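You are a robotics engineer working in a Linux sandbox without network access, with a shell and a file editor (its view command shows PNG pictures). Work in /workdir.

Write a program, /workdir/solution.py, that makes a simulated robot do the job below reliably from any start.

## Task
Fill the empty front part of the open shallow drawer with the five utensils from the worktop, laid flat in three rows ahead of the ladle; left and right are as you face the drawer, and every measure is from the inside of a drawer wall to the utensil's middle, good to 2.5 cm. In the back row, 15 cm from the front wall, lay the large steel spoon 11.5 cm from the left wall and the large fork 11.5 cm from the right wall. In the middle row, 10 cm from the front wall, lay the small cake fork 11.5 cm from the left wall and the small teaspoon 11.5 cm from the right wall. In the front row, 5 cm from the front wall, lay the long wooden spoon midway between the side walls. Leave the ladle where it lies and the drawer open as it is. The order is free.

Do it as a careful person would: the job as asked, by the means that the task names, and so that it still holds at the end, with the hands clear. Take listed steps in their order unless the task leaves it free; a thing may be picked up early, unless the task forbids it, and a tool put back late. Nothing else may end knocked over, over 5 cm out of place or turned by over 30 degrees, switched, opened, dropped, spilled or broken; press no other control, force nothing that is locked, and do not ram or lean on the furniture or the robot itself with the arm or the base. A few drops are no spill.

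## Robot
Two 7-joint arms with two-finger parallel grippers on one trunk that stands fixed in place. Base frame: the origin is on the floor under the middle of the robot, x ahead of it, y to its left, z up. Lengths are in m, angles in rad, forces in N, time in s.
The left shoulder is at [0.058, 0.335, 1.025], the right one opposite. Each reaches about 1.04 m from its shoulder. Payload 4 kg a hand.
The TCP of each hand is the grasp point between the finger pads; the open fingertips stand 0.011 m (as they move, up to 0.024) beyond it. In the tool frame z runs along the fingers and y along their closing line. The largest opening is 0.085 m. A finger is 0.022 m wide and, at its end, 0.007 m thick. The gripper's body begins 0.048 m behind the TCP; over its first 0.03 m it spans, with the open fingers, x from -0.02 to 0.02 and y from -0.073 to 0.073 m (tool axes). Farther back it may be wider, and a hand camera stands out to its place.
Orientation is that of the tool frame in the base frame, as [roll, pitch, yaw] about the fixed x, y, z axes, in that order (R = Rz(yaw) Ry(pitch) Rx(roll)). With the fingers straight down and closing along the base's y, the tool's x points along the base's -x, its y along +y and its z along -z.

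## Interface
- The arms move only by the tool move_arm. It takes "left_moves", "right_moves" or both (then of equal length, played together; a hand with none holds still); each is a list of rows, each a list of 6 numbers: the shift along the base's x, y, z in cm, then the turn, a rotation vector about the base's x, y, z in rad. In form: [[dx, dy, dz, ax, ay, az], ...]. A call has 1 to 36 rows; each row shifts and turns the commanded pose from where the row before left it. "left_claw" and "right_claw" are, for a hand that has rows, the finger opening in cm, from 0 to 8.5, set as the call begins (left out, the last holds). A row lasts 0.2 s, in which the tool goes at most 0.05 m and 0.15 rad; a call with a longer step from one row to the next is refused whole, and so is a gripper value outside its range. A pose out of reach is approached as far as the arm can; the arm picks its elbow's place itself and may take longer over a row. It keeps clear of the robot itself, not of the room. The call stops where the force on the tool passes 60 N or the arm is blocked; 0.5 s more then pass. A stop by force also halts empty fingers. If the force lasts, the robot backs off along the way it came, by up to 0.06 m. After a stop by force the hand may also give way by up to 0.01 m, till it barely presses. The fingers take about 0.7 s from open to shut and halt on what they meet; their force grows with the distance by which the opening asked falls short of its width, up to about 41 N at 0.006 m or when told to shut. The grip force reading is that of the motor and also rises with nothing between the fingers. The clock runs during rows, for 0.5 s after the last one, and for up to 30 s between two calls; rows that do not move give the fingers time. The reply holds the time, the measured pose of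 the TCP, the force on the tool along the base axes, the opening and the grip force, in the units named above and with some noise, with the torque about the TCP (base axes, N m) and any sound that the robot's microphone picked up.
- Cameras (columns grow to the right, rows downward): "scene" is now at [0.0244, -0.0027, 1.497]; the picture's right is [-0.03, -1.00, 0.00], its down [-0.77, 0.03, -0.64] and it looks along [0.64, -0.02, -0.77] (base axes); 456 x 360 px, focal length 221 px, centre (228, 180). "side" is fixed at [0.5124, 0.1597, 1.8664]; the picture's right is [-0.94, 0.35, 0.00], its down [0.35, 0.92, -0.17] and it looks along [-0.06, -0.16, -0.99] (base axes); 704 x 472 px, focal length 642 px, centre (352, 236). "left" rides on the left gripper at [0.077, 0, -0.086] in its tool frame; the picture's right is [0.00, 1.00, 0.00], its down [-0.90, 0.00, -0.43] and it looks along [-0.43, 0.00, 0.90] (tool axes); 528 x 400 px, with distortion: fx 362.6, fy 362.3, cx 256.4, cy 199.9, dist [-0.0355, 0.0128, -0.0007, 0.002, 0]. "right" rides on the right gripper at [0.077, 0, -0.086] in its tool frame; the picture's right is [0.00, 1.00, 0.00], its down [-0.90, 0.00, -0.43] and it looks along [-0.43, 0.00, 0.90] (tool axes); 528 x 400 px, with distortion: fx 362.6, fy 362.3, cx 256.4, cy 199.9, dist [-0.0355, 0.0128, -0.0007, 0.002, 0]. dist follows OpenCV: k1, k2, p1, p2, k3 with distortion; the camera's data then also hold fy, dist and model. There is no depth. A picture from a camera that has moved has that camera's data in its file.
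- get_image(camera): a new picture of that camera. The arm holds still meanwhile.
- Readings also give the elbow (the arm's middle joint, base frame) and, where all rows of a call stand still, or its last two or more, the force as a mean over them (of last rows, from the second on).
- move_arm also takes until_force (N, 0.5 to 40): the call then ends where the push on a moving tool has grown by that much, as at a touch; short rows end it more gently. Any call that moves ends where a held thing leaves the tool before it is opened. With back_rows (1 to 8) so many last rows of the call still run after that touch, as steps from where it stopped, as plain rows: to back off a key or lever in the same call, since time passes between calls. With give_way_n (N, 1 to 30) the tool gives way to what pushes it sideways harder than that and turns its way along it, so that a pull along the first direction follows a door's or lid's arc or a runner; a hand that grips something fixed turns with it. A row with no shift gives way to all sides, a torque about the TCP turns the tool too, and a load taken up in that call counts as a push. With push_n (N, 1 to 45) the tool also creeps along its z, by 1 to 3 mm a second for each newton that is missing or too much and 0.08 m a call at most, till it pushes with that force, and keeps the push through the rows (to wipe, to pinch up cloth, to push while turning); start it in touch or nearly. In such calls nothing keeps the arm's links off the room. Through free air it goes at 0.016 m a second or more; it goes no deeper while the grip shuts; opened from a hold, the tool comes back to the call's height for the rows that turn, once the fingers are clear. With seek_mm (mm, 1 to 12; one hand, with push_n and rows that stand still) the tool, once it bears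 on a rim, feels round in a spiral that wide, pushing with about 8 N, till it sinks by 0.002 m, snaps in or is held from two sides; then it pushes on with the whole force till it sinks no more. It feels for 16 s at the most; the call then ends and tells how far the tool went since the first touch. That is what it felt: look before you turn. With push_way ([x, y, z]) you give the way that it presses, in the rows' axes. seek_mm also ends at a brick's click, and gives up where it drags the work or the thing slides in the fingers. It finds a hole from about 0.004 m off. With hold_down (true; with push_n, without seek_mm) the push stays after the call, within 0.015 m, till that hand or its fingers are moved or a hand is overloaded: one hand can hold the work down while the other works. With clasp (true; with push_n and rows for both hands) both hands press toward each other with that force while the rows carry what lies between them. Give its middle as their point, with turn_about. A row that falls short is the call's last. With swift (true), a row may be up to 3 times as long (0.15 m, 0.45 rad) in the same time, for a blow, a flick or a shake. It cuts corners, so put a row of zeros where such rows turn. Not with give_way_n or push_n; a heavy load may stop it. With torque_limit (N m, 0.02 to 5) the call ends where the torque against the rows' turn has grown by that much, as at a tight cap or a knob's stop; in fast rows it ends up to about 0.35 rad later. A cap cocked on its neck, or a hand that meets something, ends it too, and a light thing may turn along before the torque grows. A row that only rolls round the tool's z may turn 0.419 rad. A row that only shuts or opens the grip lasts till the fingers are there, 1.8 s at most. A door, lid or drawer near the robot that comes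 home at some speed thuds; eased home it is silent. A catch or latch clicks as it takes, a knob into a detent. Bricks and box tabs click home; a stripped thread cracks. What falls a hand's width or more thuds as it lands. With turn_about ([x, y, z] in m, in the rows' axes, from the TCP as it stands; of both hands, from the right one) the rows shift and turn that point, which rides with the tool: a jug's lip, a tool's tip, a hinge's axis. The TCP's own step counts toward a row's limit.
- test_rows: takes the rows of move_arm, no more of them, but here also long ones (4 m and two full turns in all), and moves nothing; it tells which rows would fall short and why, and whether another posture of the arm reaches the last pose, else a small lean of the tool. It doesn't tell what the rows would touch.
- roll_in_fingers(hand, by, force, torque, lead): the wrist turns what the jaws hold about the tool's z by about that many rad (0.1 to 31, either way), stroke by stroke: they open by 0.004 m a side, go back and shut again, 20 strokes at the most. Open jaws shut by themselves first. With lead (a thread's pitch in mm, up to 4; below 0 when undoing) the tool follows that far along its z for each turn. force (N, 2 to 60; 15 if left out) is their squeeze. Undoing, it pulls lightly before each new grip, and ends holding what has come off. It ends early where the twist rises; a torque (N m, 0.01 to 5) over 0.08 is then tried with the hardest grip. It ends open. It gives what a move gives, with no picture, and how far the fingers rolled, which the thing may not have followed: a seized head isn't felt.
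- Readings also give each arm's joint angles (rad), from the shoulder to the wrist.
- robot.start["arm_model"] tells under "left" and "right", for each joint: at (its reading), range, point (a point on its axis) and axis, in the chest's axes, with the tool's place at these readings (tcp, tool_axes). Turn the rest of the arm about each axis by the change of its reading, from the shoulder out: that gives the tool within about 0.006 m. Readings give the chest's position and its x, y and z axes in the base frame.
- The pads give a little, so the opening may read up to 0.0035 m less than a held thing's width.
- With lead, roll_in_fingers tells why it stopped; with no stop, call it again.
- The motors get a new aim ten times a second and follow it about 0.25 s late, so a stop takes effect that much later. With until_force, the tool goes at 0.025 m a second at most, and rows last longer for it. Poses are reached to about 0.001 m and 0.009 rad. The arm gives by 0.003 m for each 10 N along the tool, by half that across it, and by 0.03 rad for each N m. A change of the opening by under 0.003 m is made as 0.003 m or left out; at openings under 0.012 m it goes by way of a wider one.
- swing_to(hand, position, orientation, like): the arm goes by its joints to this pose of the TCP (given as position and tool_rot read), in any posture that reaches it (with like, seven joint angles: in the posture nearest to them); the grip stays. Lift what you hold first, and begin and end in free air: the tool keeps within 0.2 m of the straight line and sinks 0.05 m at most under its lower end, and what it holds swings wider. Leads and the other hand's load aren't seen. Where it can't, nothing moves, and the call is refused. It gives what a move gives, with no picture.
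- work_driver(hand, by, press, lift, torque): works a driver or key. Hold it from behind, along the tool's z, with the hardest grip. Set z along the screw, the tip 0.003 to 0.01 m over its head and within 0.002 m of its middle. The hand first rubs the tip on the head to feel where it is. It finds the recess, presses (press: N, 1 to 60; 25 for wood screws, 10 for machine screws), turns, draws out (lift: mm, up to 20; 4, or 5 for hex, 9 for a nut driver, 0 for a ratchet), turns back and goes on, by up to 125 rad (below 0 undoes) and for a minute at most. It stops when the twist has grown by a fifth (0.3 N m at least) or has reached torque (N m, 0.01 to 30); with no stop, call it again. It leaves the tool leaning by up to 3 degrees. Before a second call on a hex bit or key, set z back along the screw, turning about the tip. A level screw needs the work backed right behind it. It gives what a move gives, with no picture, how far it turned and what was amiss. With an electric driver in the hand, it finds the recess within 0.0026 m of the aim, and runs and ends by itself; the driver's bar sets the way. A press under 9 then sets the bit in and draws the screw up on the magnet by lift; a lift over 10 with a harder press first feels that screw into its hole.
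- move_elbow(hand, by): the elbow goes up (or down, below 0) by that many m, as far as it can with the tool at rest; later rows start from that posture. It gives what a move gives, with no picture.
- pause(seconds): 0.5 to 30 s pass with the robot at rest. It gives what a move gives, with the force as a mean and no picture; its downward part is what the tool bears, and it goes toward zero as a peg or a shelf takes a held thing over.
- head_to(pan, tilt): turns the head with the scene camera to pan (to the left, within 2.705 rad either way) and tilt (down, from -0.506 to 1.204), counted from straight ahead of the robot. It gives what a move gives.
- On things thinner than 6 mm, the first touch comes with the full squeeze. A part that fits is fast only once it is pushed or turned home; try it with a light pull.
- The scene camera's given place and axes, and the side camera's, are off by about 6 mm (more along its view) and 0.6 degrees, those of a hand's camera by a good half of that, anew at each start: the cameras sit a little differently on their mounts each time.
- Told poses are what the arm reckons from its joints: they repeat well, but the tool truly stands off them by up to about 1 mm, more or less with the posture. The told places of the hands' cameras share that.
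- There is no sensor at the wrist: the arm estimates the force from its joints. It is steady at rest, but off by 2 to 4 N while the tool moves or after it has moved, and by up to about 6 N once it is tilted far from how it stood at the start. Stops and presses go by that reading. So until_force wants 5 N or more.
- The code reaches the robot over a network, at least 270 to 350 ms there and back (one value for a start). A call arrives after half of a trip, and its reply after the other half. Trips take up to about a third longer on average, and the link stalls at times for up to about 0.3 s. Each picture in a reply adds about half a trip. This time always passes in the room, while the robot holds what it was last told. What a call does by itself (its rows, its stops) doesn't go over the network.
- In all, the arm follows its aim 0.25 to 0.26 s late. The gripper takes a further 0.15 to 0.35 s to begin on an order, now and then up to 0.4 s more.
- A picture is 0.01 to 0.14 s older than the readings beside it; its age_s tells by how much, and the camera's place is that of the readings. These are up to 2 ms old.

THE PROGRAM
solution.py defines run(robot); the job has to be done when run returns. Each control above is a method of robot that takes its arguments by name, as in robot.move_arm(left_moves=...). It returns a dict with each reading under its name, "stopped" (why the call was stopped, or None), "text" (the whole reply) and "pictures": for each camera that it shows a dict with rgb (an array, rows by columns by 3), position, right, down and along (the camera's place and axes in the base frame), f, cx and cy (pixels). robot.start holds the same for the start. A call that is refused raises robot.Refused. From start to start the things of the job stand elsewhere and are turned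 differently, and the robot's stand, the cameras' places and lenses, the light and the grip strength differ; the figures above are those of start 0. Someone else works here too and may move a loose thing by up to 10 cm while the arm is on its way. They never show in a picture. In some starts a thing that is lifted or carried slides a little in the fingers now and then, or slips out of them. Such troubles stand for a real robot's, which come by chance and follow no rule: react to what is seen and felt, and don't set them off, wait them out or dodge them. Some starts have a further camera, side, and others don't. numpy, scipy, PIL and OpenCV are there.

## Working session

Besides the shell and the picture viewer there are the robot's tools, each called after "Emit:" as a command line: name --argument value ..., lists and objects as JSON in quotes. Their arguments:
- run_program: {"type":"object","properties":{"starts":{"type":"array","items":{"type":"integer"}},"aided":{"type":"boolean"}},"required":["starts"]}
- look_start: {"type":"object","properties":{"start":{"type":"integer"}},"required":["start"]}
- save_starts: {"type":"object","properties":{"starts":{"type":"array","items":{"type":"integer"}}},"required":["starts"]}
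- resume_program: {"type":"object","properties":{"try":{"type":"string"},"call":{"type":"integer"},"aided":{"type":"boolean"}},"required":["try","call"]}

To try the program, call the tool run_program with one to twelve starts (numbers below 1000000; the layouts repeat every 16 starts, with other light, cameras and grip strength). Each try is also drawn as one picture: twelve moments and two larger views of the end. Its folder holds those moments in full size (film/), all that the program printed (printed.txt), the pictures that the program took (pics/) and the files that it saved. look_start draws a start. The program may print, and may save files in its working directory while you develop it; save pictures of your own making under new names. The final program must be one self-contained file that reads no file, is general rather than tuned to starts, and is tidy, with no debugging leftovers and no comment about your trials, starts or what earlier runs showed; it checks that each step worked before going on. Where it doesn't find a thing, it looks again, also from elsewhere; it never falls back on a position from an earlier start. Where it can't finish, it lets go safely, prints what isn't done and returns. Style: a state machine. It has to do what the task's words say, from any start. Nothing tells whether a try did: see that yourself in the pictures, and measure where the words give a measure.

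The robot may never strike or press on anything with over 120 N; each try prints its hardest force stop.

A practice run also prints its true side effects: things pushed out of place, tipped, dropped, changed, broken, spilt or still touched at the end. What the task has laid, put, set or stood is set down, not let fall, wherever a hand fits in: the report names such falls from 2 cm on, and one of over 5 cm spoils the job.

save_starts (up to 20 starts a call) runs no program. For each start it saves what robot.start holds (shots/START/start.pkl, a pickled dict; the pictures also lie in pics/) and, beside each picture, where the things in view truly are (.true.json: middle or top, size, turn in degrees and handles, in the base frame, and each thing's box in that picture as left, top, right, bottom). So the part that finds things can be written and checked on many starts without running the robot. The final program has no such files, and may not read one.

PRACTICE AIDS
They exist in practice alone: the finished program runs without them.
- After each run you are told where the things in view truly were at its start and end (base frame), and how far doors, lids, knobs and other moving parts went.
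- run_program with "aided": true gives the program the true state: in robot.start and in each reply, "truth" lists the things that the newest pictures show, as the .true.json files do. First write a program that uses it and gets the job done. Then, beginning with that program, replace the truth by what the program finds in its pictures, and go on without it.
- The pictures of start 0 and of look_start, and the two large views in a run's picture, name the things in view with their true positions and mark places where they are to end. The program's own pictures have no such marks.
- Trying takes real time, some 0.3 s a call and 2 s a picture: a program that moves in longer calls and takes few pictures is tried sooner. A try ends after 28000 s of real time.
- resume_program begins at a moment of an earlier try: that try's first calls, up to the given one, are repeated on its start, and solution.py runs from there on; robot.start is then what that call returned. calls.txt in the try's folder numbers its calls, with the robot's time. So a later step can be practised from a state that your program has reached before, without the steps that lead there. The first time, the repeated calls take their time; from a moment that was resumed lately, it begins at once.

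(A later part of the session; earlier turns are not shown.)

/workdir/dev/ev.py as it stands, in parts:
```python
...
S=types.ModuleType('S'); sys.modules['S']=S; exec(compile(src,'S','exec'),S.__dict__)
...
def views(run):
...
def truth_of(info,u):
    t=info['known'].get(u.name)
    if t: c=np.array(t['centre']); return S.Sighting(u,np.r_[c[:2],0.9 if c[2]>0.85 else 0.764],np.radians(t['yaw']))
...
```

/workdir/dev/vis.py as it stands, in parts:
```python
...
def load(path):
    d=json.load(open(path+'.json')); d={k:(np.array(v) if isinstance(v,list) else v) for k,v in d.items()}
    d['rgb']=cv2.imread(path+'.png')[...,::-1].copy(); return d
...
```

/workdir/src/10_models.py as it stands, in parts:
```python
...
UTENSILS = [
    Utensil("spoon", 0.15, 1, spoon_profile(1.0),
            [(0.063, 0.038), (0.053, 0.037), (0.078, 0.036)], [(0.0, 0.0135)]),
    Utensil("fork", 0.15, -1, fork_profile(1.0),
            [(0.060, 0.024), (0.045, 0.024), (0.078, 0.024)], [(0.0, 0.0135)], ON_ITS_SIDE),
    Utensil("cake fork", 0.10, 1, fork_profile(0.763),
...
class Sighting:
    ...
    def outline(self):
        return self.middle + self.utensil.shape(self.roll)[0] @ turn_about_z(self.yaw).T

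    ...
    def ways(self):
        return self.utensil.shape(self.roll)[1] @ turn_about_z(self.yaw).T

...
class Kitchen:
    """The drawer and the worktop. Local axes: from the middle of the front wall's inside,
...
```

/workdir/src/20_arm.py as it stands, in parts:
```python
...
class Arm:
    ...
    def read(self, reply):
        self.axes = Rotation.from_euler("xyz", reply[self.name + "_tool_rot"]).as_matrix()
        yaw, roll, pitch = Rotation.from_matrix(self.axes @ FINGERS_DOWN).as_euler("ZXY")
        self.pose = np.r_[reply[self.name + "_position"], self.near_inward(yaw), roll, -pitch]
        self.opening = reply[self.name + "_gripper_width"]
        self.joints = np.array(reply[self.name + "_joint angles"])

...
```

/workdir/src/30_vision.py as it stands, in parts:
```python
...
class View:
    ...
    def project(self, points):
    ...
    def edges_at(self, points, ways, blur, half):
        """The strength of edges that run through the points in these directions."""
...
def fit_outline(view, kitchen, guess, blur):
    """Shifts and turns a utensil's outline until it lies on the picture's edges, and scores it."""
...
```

```bash
cd /workdir && grep "scan\|side pic\|turn_over" runs/027_start203/notes.txt; python3 - <<'EOF'
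import pickle,cv2,numpy as np,re
L=pickle.load(open('/workdir/runs/027_start203/log.pkl','rb'))
ids=[int(m) for m in re.findall(r'side pic (\d+)',open('/workdir/runs/027_start203/notes.txt').read())]
im=[cv2.imdecode(L[i][2]['png'],1)[...,::-1] for i in ids]
im=[cv2.resize(i[60:400,150:370],None,fx=1.7,fy=1.7,interpolation=cv2.INTER_CUBIC) for i in im]
cv2.imwrite('/workdir/dev/a.png',np.hstack(im))
EOF
```

```text
      scan spoon t0 [4.3, 5.8, 7.3, 9.4, 9.7, 6.8, 6.9, 6.9]
      side pic 9 spoon w=0.0045
 161.8 turn_over:spoon w=0.0375
      scan spoon t177 [3.9, 4.8, 6.2, 7.8, 8.0, 8.6, 8.2, 7.8]
      scan fork t0 [4.4, 5.8, 7.3, 9.5, 9.8, 5.5, 2.9, 2.8]
      side pic 23 fork w=0.0045
 422.9 turn_over:fork w=0.0240
      scan fork t177 [4.0, 4.9, 6.3, 7.7, 8.4, 8.0, 6.6, 4.8]
      scan cake fork t0 [4.2, 5.4, 7.0, 9.4, 9.6, 7.6, 2.8, 2.8]
      side pic 54 cake fork w=0.0047
 733.1 turn_over:cake fork w=0.0185
      scan cake fork t176 [4.1, 5.0, 6.3, 7.6, 8.9, 8.1, 7.1, 5.4]
      scan teaspoon t0 [4.6, 5.8, 7.6, 9.6, 9.6, 6.8, 6.8, 6.6]
      side pic 86 teaspoon w=0.0053
1046.9 turn_over:teaspoon w=0.0260
      scan teaspoon t175 [4.2, 5.0, 6.4, 8.1, 8.0, 8.4, 8.4, 8.1]
```

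View /workdir/dev/a.png

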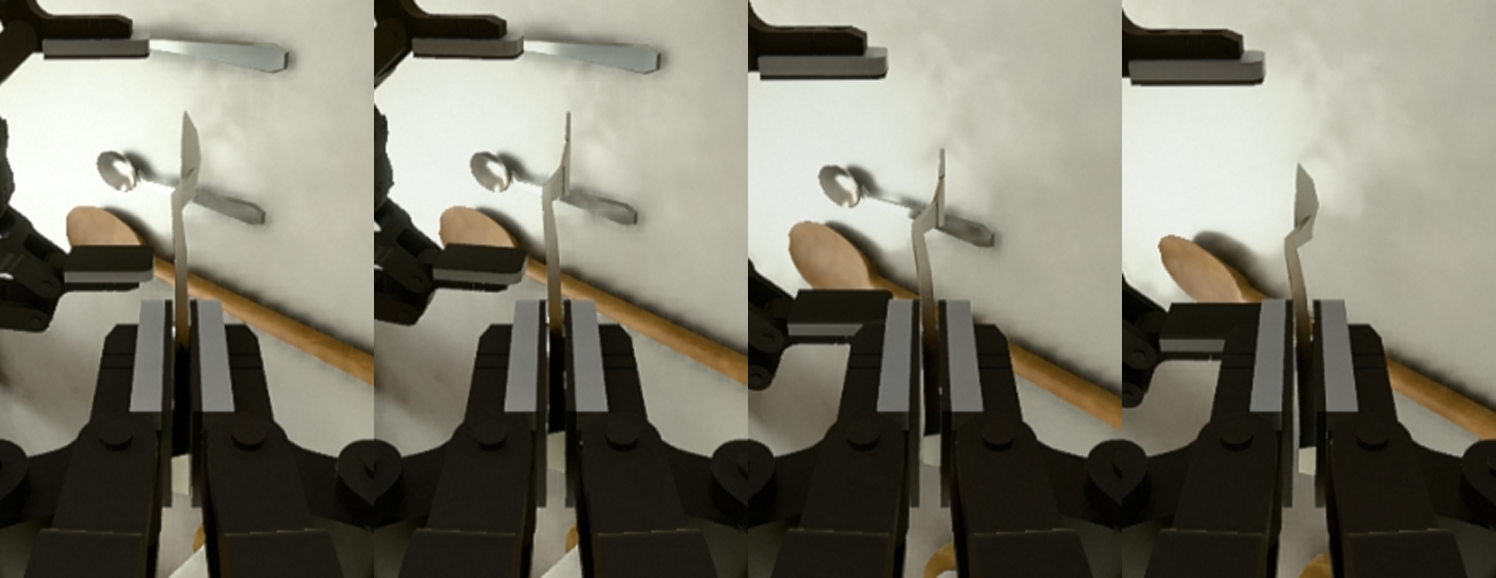

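```bash
cd /workdir && python3 - <<'EOF'
import pickle,cv2,numpy as np,re
def pics(run,ids):
    L=pickle.load(open(f'/workdir/runs/{run}/log.pkl','rb'))
    return [cv2.imdecode(L[i][2]['png'],1)[...,::-1] for i in ids]
im=pics('026_start202',[22,27,34])+pics('026_start202',[41,42,46])
cv2.imwrite('/workdir/dev/a.png',np.vstack([np.hstack(im[:3]),np.hstack(im[3:])]))
EOF
sed -n 1,60p dev/facedown.py; grep -n "pic\|near" runs/027_start203/notes.txt | sed -n 22,48p | cut -c1-190
```

```text
"""collects logged views that show a face-down steel utensil, with the truth"""
import sys,glob,pickle,numpy as np
sys.path.insert(0,'/workdir/dev')
from ev import *
out=[]
for d in sorted(glob.glob('/workdir/runs/0*/log.pkl')):
    run=d.split('/')[-2]
    if int(run[:3])<12: continue
    L=pickle.load(open(d,'rb')); seen={}
    for i,(tag,cam,p,info) in enumerate(L):
        for t in info.get('truth') or []:
            if t['name'] in('spoon','fork','cake fork','teaspoon') and t.get('tilt',0)>100: seen.setdefault((t['name'],t['tilt'],round(t['centre'][2],3)),[]).append(i)
    if seen: print(run,{k:(v[0],len(v)) for k,v in seen.items()})
42:      pic 21: fork(377,120,-90) 0.58 e1; spoo(150,113,-89) 0.49 e4 t177
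43:      near 22: ~fork(377,123,-90) 0.61 e3
45: 387.9 grip:fork right s=0.06 open=0.042 w=0.0240 pick=[90.  0.  8.] place=[90. -8.  8.] cost=0.8 dz=30
46:      side pic 23 fork w=0.0045
50:      pic 25: fork(151,-148,90) 0.48 e222 t177
52:      pic 26: cake(150,-154,-92) 0.35 e148; fork(98,-135,-178) 0.33 e166 t177
54:      pic 27: fork(151,-118,-91) 0.44 e2 t177
55:      pic 28: cake(293,-120,-90) 0.64 e1; teas(372,-120,-89) 0.46 e2; fork(153,-119,-91) 0.45 e4 t177
56:      pic 29: spoo(146,113,-89) 0.91 e1 t177
57:      pic 30: teas(372,-119,-89) 0.66 e1; ~spoo(149,112,-89) 0.61 e3 t177; cake(293,-118,-90) 0.46 e2; ~fork(153,-117,93) 0.32 e190 t177
58:      pic 31: fork(151,-117,-91) 0.39 e2 t177
59:      pic 32: ~fork(153,-149,-90) 0.60 e32 t177
60:      pic 33: fork(151,-118,-91) 0.36 e3 t177
61:      pic 34: cake(293,-119,-90) 0.59 e2; teas(373,-121,-90) 0.44 e2; ~cake(145,-155,-100) 0.36 e163
62:      pic 35: teas(373,-120,-90) 0.53 e1
63:      pic 36: spoo(148,113,-88) 0.76 e3 t177
64:      pic 37: spoo(149,112,-89) 0.71 e4 t177
65:      pic 38: ~spoo(146,-179,-87) 0.35 e293 t177
66:      pic 39: 
67:      pic 40: spoo(149,113,-89) 0.79 e4 t177
68:      pic 41: ~fork(141,73,78) 0.51 e378 t177
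69:      pic 42: spoo(148,113,-88) 0.81 e3 t177
70:      pic 43: ~cake(159,166,87) 0.44 e450
71:      pic 44: 
73:      pic 45: fork(151,-118,-91) 0.38 e2 t177
74:      near 46: ~fork(150,-120,-92) 0.42 e4 t177
77:      pic 47: fork(154,-117,-96) 0.40 e2 t177
```

View /workdir/dev/a.png

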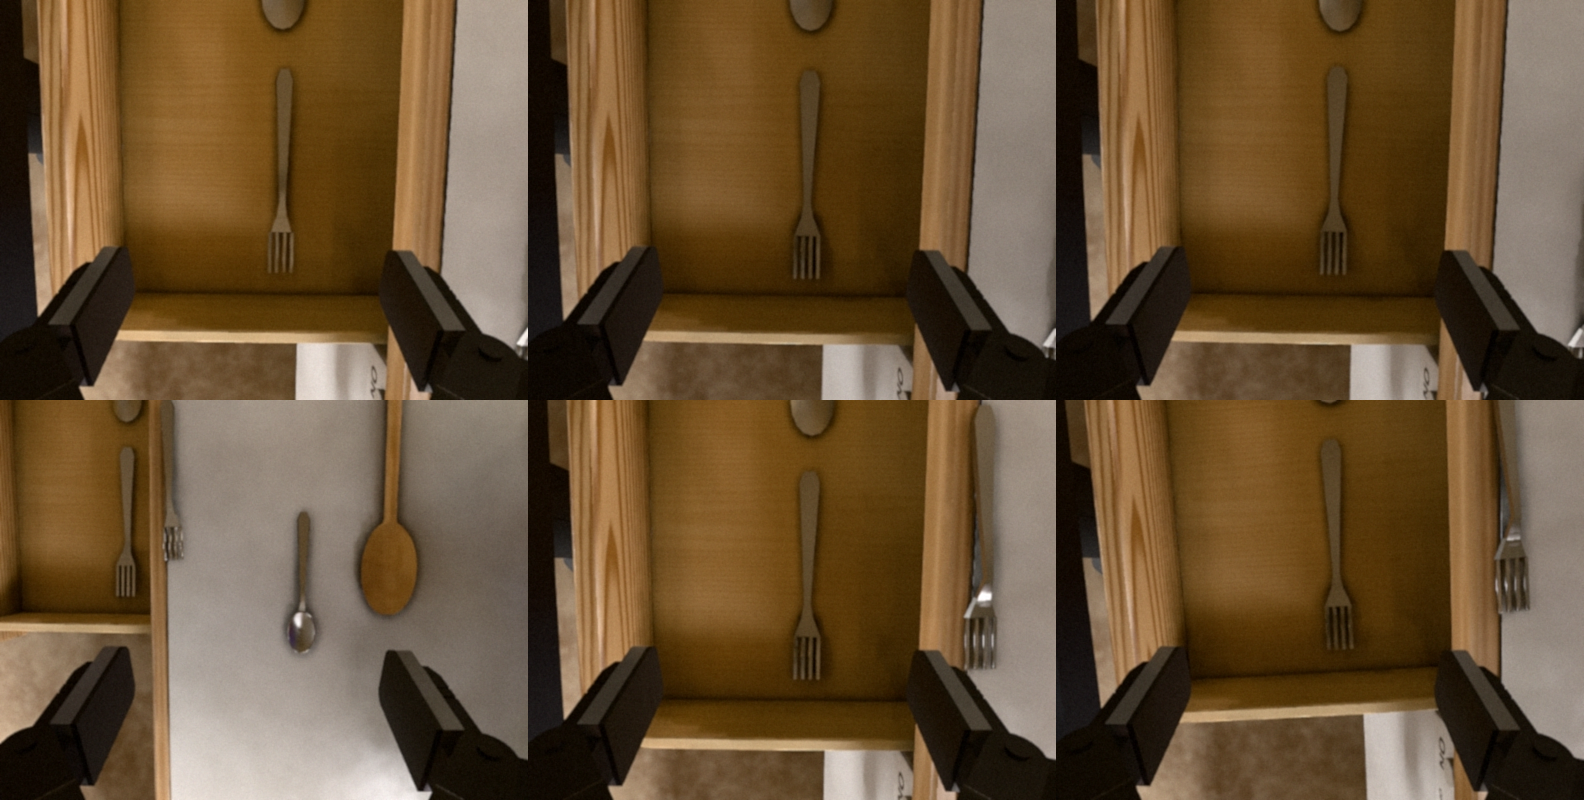

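```bash
cd /workdir && cat dev/ev.py | head -70; cat dev/rolltest.py | head -40; nproc
```

```text
"""replays logged pictures through the current vision"""
import sys,pickle,glob,types,numpy as np,cv2
sys.path.insert(0,'/workdir')
import importlib.util
src=''.join(open('/workdir/src/'+f).read() for f in('10_models.py','20_arm.py','30_vision.py','40_plan.py','50_job.py'))
S=types.ModuleType('S'); sys.modules['S']=S; exec(compile(src,'S','exec'),S.__dict__)
cv2.setNumThreads(1)
class FA:
    def __init__(s,n): s.name=n; s.camera_shift=np.zeros(3)
    def read(s,r):
        s.axes=S.Rotation.from_euler('xyz',r[s.name+'_tool_rot']).as_matrix(); s.pose=np.r_[r[s.name+'_position'],0,0,0]; s.opening=r[s.name+'_gripper_width']
def views(run):
    L=pickle.load(open(f'/workdir/runs/{run}/log.pkl','rb')); arms={n:FA(n) for n in('left','right')}; out=[]
    for i,(tag,cam,p,info) in enumerate(L):
        p=dict(p); p['rgb']=cv2.imdecode(p.pop('png'),1)
        if cam in arms: arms[cam].read(info); v=S.View(p,arms[cam])
        else: v=S.View(p)
        out.append((i,tag,cam,v,info))
    for n,a in arms.items(): S.calibrate_camera(a,[o[3] for o in out if o[2]==n][:2])
    return out
def truth_of(info,u):
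    t=info['known'].get(u.name)
    if t: c=np.array(t['centre']); return S.Sighting(u,np.r_[c[:2],0.9 if c[2]>0.85 else 0.764],np.radians(t['yaw']))
def work(run):
    res=[]; V=views(run); K0=next(o[4]['kitchen'] for o in V if o[4]['kitchen'])
    for i,tag,cam,v,info in V:
        if cam=='scene' or v.opening<0.08 or i>75: continue
        K=S.Kitchen(**(info['kitchen'] or K0))
        for s in S.find_utensils(v,K):
            t=truth_of(info,s.utensil); now=any(x['name']==s.utensil.name for x in info['truth'] or [])
            res.append((run,i,s.utensil.name,s.is_whole(),round(float(s.score),2),round(s.shift_from(t)*1000) if t else 999,K.to_local(s.middle).round(3).tolist(),now))
    return res
if __name__=='__main__':
    from multiprocessing import Pool
    runs=sorted(r.split('/')[-1] for a in sys.argv[2:] for r in glob.glob(f'/workdir/runs/{a}*'))
    with Pool(2) as P: R=sum(P.map(work,runs,1),[])
    pickle.dump(R,open(sys.argv[1],'wb'))
    W=[r for r in R if r[3]]; good=[r for r in W if r[5]<=15]; bad=[r for r in W if r[5]>15]
    print('whole good',len(good),'sure',sum(r[4]>.45 for r in good),'err',np.percentile([r[5] for r in good],[50,90,99]),'bad',len(bad),'partial good/bad',sum(not r[3] and r[5]<=30 for r in R),sum(not r[3] and r[5]>30 for r in R))
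    for r in sorted(bad,key=lambda r:-r[4])[:8]: print(r)
import sys,glob,pickle,numpy as np
sys.path.insert(0,'/workdir/dev')
from ev import *
from dataclasses import replace
from multiprocessing import Pool
def work(run):
    res=[]; V=views(run); K0=next(o[4]['kitchen'] for o in V if o[4]['kitchen']); count={}
    for i,tag,cam,v,info in V:
        if cam=='scene' or v.opening<0.08: continue
        K=S.Kitchen(**(info['kitchen'] or K0))
        for t in info.get('truth') or []:
            u=next((u for u in S.UTENSILS[:4] if u.name==t['name']),None)
            if not u: continue
            s=truth_of(info,u); s=replace(s,middle=np.r_[s.middle[:2],K.floor if K.in_drawer(s.middle) else K.top])
            if S.scored(v,K,s,1.0).visible.mean()<0.85: continue
            key=(u.name,t['tilt']>100); count[key]=count.get(key,0)+1
            if count[key]>(40 if t['tilt']>100 else 14): continue
            d=v.position-s.middle; ob=np.degrees(np.arctan2(abs(d@S.heading(s.yaw+np.pi/2)),d[2]))
            rolls=[0,np.pi]+([.75*np.pi,-.75*np.pi] if u.name=='cake fork' else [])
            res.append((run,i,u.name,t['tilt'],K.in_drawer(s.middle),ob,[S.fit_outline(v,K,replace(s,roll=r),1.0).score for r in rolls]))
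    return res
if __name__=='__main__':
    with Pool(2) as P: R=sum(P.map(work,sys.argv[1:],1),[])
    pickle.dump(R,open('/workdir/dev/roll.pkl','wb'))
    for name in('spoon','fork','cake fork','teaspoon'):
        for lab,lo,hi in(('up',0,30),('down',160,181),('side',100,160)):
            for a,b in((0,10),(10,18),(18,26),(26,60)):
                X=np.array([r[6] for r in R if r[2]==name and lo<=r[3]<hi and a<=r[5]<b])
                if len(X): print(f'{name:9s} {lab:4s} ob{a}-{b} n={len(X):3d} up {X[:,0].mean():.2f} down {X[:,1].mean():.2f} diff pct',np.percentile(X[:,0]-X[:,1],[0,10,50,90,100]).round(2),('side %.2f'%X[:,2:].max(1).mean()+str(np.percentile(X[:,2:].max(1)-X[:,:2].max(1),[0,50,100]).round(2))) if X.shape[1]>2 else '')
2
```

```bash
cd /workdir && timeout 560 python3 dev/rolltest.py 026_start202 026_start203 026_start208 027_start203
```

```text
spoon     up   ob0-10 n=  6 up 0.55 down 0.53 diff pct [-0.04 -0.02  0.03  0.04  0.04] 
spoon     up   ob10-18 n=  4 up 0.50 down 0.47 diff pct [-0.04 -0.02  0.02  0.09  0.11] 
spoon     up   ob26-60 n=  3 up 0.71 down 0.59 diff pct [0.09 0.09 0.09 0.16 0.17] 
spoon     down ob0-10 n= 60 up 0.75 down 0.76 diff pct [-0.13 -0.06 -0.    0.03  0.1 ] 
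spoon     down ob10-18 n= 13 up 0.60 down 0.56 diff pct [-0.31 -0.01  0.05  0.13  0.13] 
spoon     down ob18-26 n= 26 up 0.61 down 0.67 diff pct [-0.24 -0.17 -0.08  0.03  0.17] 
spoon     side ob0-10 n=  1 up 0.06 down 0.11 diff pct [-0.05 -0.05 -0.05 -0.05 -0.05] 
fork      up   ob0-10 n= 17 up 0.65 down 0.54 diff pct [-0.05 -0.02  0.07  0.3   0.43] 
fork      up   ob10-18 n=  5 up 0.63 down 0.39 diff pct [0.04 0.09 0.22 0.39 0.46] 
fork      up   ob18-26 n=  1 up 0.56 down 0.19 diff pct [0.37 0.37 0.37 0.37 0.37] 
fork      down ob0-10 n= 91 up 0.41 down 0.40 diff pct [-0.28 -0.12  0.01  0.14  0.24] 
fork      down ob10-18 n= 14 up 0.44 down 0.49 diff pct [-0.29 -0.21 -0.06  0.08  0.12] 
fork      down ob18-26 n= 20 up 0.40 down 0.56 diff pct [-0.34 -0.28 -0.16 -0.04  0.03] 
fork      down ob26-60 n=  1 up 0.43 down 0.61 diff pct [-0.19 -0.19 -0.19 -0.19 -0.19] 
fork      side ob0-10 n=  1 up 0.14 down 0.15 diff pct [-0. -0. -0. -0. -0.] 
cake fork up   ob0-10 n= 23 up 0.54 down 0.44 diff pct [-0.01  0.03  0.06  0.2   0.21] side 0.21[-0.5  -0.35 -0.11]
cake fork up   ob10-18 n=  7 up 0.48 down 0.19 diff pct [0.04 0.13 0.25 0.5  0.55] side 0.33[-0.33 -0.16 -0.04]
cake fork up   ob18-26 n=  1 up 0.37 down 0.19 diff pct [0.18 0.18 0.18 0.18 0.18] side 0.33[-0.04 -0.04 -0.04]
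cake fork up   ob26-60 n=  4 up 0.51 down 0.13 diff pct [0.07 0.13 0.43 0.6  0.6 ] side 0.23[-0.47 -0.28 -0.08]
cake fork down ob0-10 n= 30 up 0.47 down 0.54 diff pct [-0.27 -0.15 -0.06  0.01  0.1 ] side 0.18[-0.52 -0.37 -0.1 ]
cake fork down ob18-26 n= 26 up 0.28 down 0.54 diff pct [-0.51 -0.4  -0.26 -0.11  0.03] side 0.29[-0.4  -0.23 -0.04]
cake fork down ob26-60 n=  1 up 0.21 down 0.49 diff pct [-0.27 -0.27 -0.27 -0.27 -0.27] side 0.31[-0.18 -0.18 -0.18]
cake fork side ob0-10 n=  1 up 0.14 down 0.11 diff pct [0.03 0.03 0.03 0.03 0.03] side 0.07[-0.07 -0.07 -0.07]
teaspoon  up   ob0-10 n= 37 up 0.53 down 0.45 diff pct [-0.04 -0.02  0.07  0.19  0.3 ] 
teaspoon  up   ob10-18 n= 10 up 0.55 down 0.51 diff pct [-0.03 -0.01  0.03  0.14  0.14] 
teaspoon  down ob0-10 n= 50 up 0.55 down 0.55 diff pct [-0.09 -0.03  0.    0.03  0.08] 
teaspoon  down ob18-26 n=  4 up 0.59 down 0.60 diff pct [-0.02 -0.02 -0.01  0.    0.01] 
teaspoon  side ob0-10 n=  1 up 0.04 down 0.04 diff pct [-0. -0. -0. -0. -0.] 
```

```bash
cd /workdir && cat > dev/parts.py <<'EOF'
import sys,numpy as np
sys.path.insert(0,'/workdir/dev')
from ev import *
from dataclasses import replace
tiles=[]
for run,ids in(('026_start202',[22,27,34,42]),('027_start203',[27,31,45]),('026_start208',None)):
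    V=views(run); u=S.UTENSILS[1]
    if ids is None: ids=[i for i,tag,cam,v,info in V if tag in('approach:fork',) and v.opening>0.08 and any(t['name']=='fork' and t['tilt']>170 for t in info['truth'])][:3]
    for i in ids:
        _,tag,cam,v,info=V[i]; K=S.Kitchen(**info['kitchen']); s=truth_of(info,u); s=replace(s,middle=np.r_[s.middle[:2],K.floor])
        for r in(0,np.pi):
            f=S.fit_outline(v,K,replace(s,roll=r),1.0); o,w=f.outline(),f.ways(); out=np.cross(S.UP,w)
            e=v.edges_at(o+np.multiply.outer([-0.001,0,0.001],out),w,1.0,S.FAINT_EDGE).max(0)
            print(run,i,round(r),round(f.score,2),np.round([e[p].mean() for p in u.parts],2))
        P=v.project(o); lo=P.min(0).astype(int)-[18,8]; im=cv2.resize(np.ascontiguousarray(v.rgb[lo[1]:lo[1]+235,lo[0]:lo[0]+60,::-1]),None,fx=3,fy=3,interpolation=cv2.INTER_CUBIC)
        im=np.clip(im*1.6,0,255).astype(np.uint8)
        for p in (P-lo+.5)*3: cv2.circle(im,tuple(p.astype(int)),0,(0,255,0))
        tiles.append(cv2.resize(im,(180,705)))
cv2.imwrite('/workdir/dev/a.png',np.hstack(tiles))
EOF
python3 dev/parts.py
```

```text
026_start202 22 0 0.69 [0.86 0.92 0.96 0.96 0.96 0.97 0.92 0.96 0.83 0.36]
026_start202 22 3 0.67 [0.96 0.93 0.96 0.96 0.96 0.96 0.93 0.96 0.79 0.29]
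026_start202 27 0 0.45 [0.92 0.93 0.96 0.48 0.97 0.97 0.81 0.83 0.61 0.25]
026_start202 27 3 0.45 [0.97 0.96 0.94 0.47 0.95 0.96 0.95 0.92 0.65 0.24]
026_start202 34 0 0.42 [0.95 0.95 0.96 0.96 0.41 0.97 0.95 0.96 0.6  0.24]
026_start202 34 3 0.41 [0.96 0.94 0.92 0.37 0.96 0.96 0.95 0.95 0.61 0.24]
026_start202 42 0 0.29 [0.79 0.32 0.91 0.96 0.3  0.97 0.95 0.97 0.56 0.24]
026_start202 42 3 0.34 [0.97 0.95 0.95 0.26 0.96 0.96 0.94 0.63 0.57 0.19]
027_start203 27 0 0.42 [0.98 0.92 0.97 0.7  0.97 0.97 0.32 0.86 0.73 0.25]
027_start203 27 3 0.4 [0.95 0.96 0.98 0.94 0.54 0.97 0.95 0.94 0.42 0.24]
027_start203 31 0 0.39 [0.97 0.94 0.97 0.53 0.98 0.98 0.38 0.94 0.68 0.25]
027_start203 31 3 0.38 [0.96 0.97 0.98 0.96 0.51 0.97 0.95 0.94 0.38 0.24]
027_start203 45 0 0.34 [0.95 0.93 0.97 0.51 0.98 0.98 0.27 0.97 0.65 0.24]
027_start203 45 3 0.38 [0.9  0.97 0.98 0.96 0.6  0.97 0.96 0.96 0.32 0.23]
026_start208 23 0 0.36 [0.96 0.94 0.97 0.77 0.95 0.97 0.97 0.58 0.34 0.18]
026_start208 23 3 0.42 [0.97 0.96 0.97 0.95 0.66 0.97 0.94 0.96 0.36 0.24]
026_start208 25 0 0.44 [0.95 0.96 0.97 0.95 0.71 0.98 0.96 0.93 0.36 0.25]
026_start208 25 3 0.44 [0.96 0.96 0.98 0.96 0.74 0.97 0.96 0.95 0.33 0.25]
026_start208 27 0 0.27 [0.61 0.96 0.97 0.95 0.85 0.98 0.96 0.96 0.02 0.17]
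026_start208 27 3 0.4 [0.97 0.95 0.98 0.92 0.94 0.97 0.96 0.92 0.04 0.24]
```

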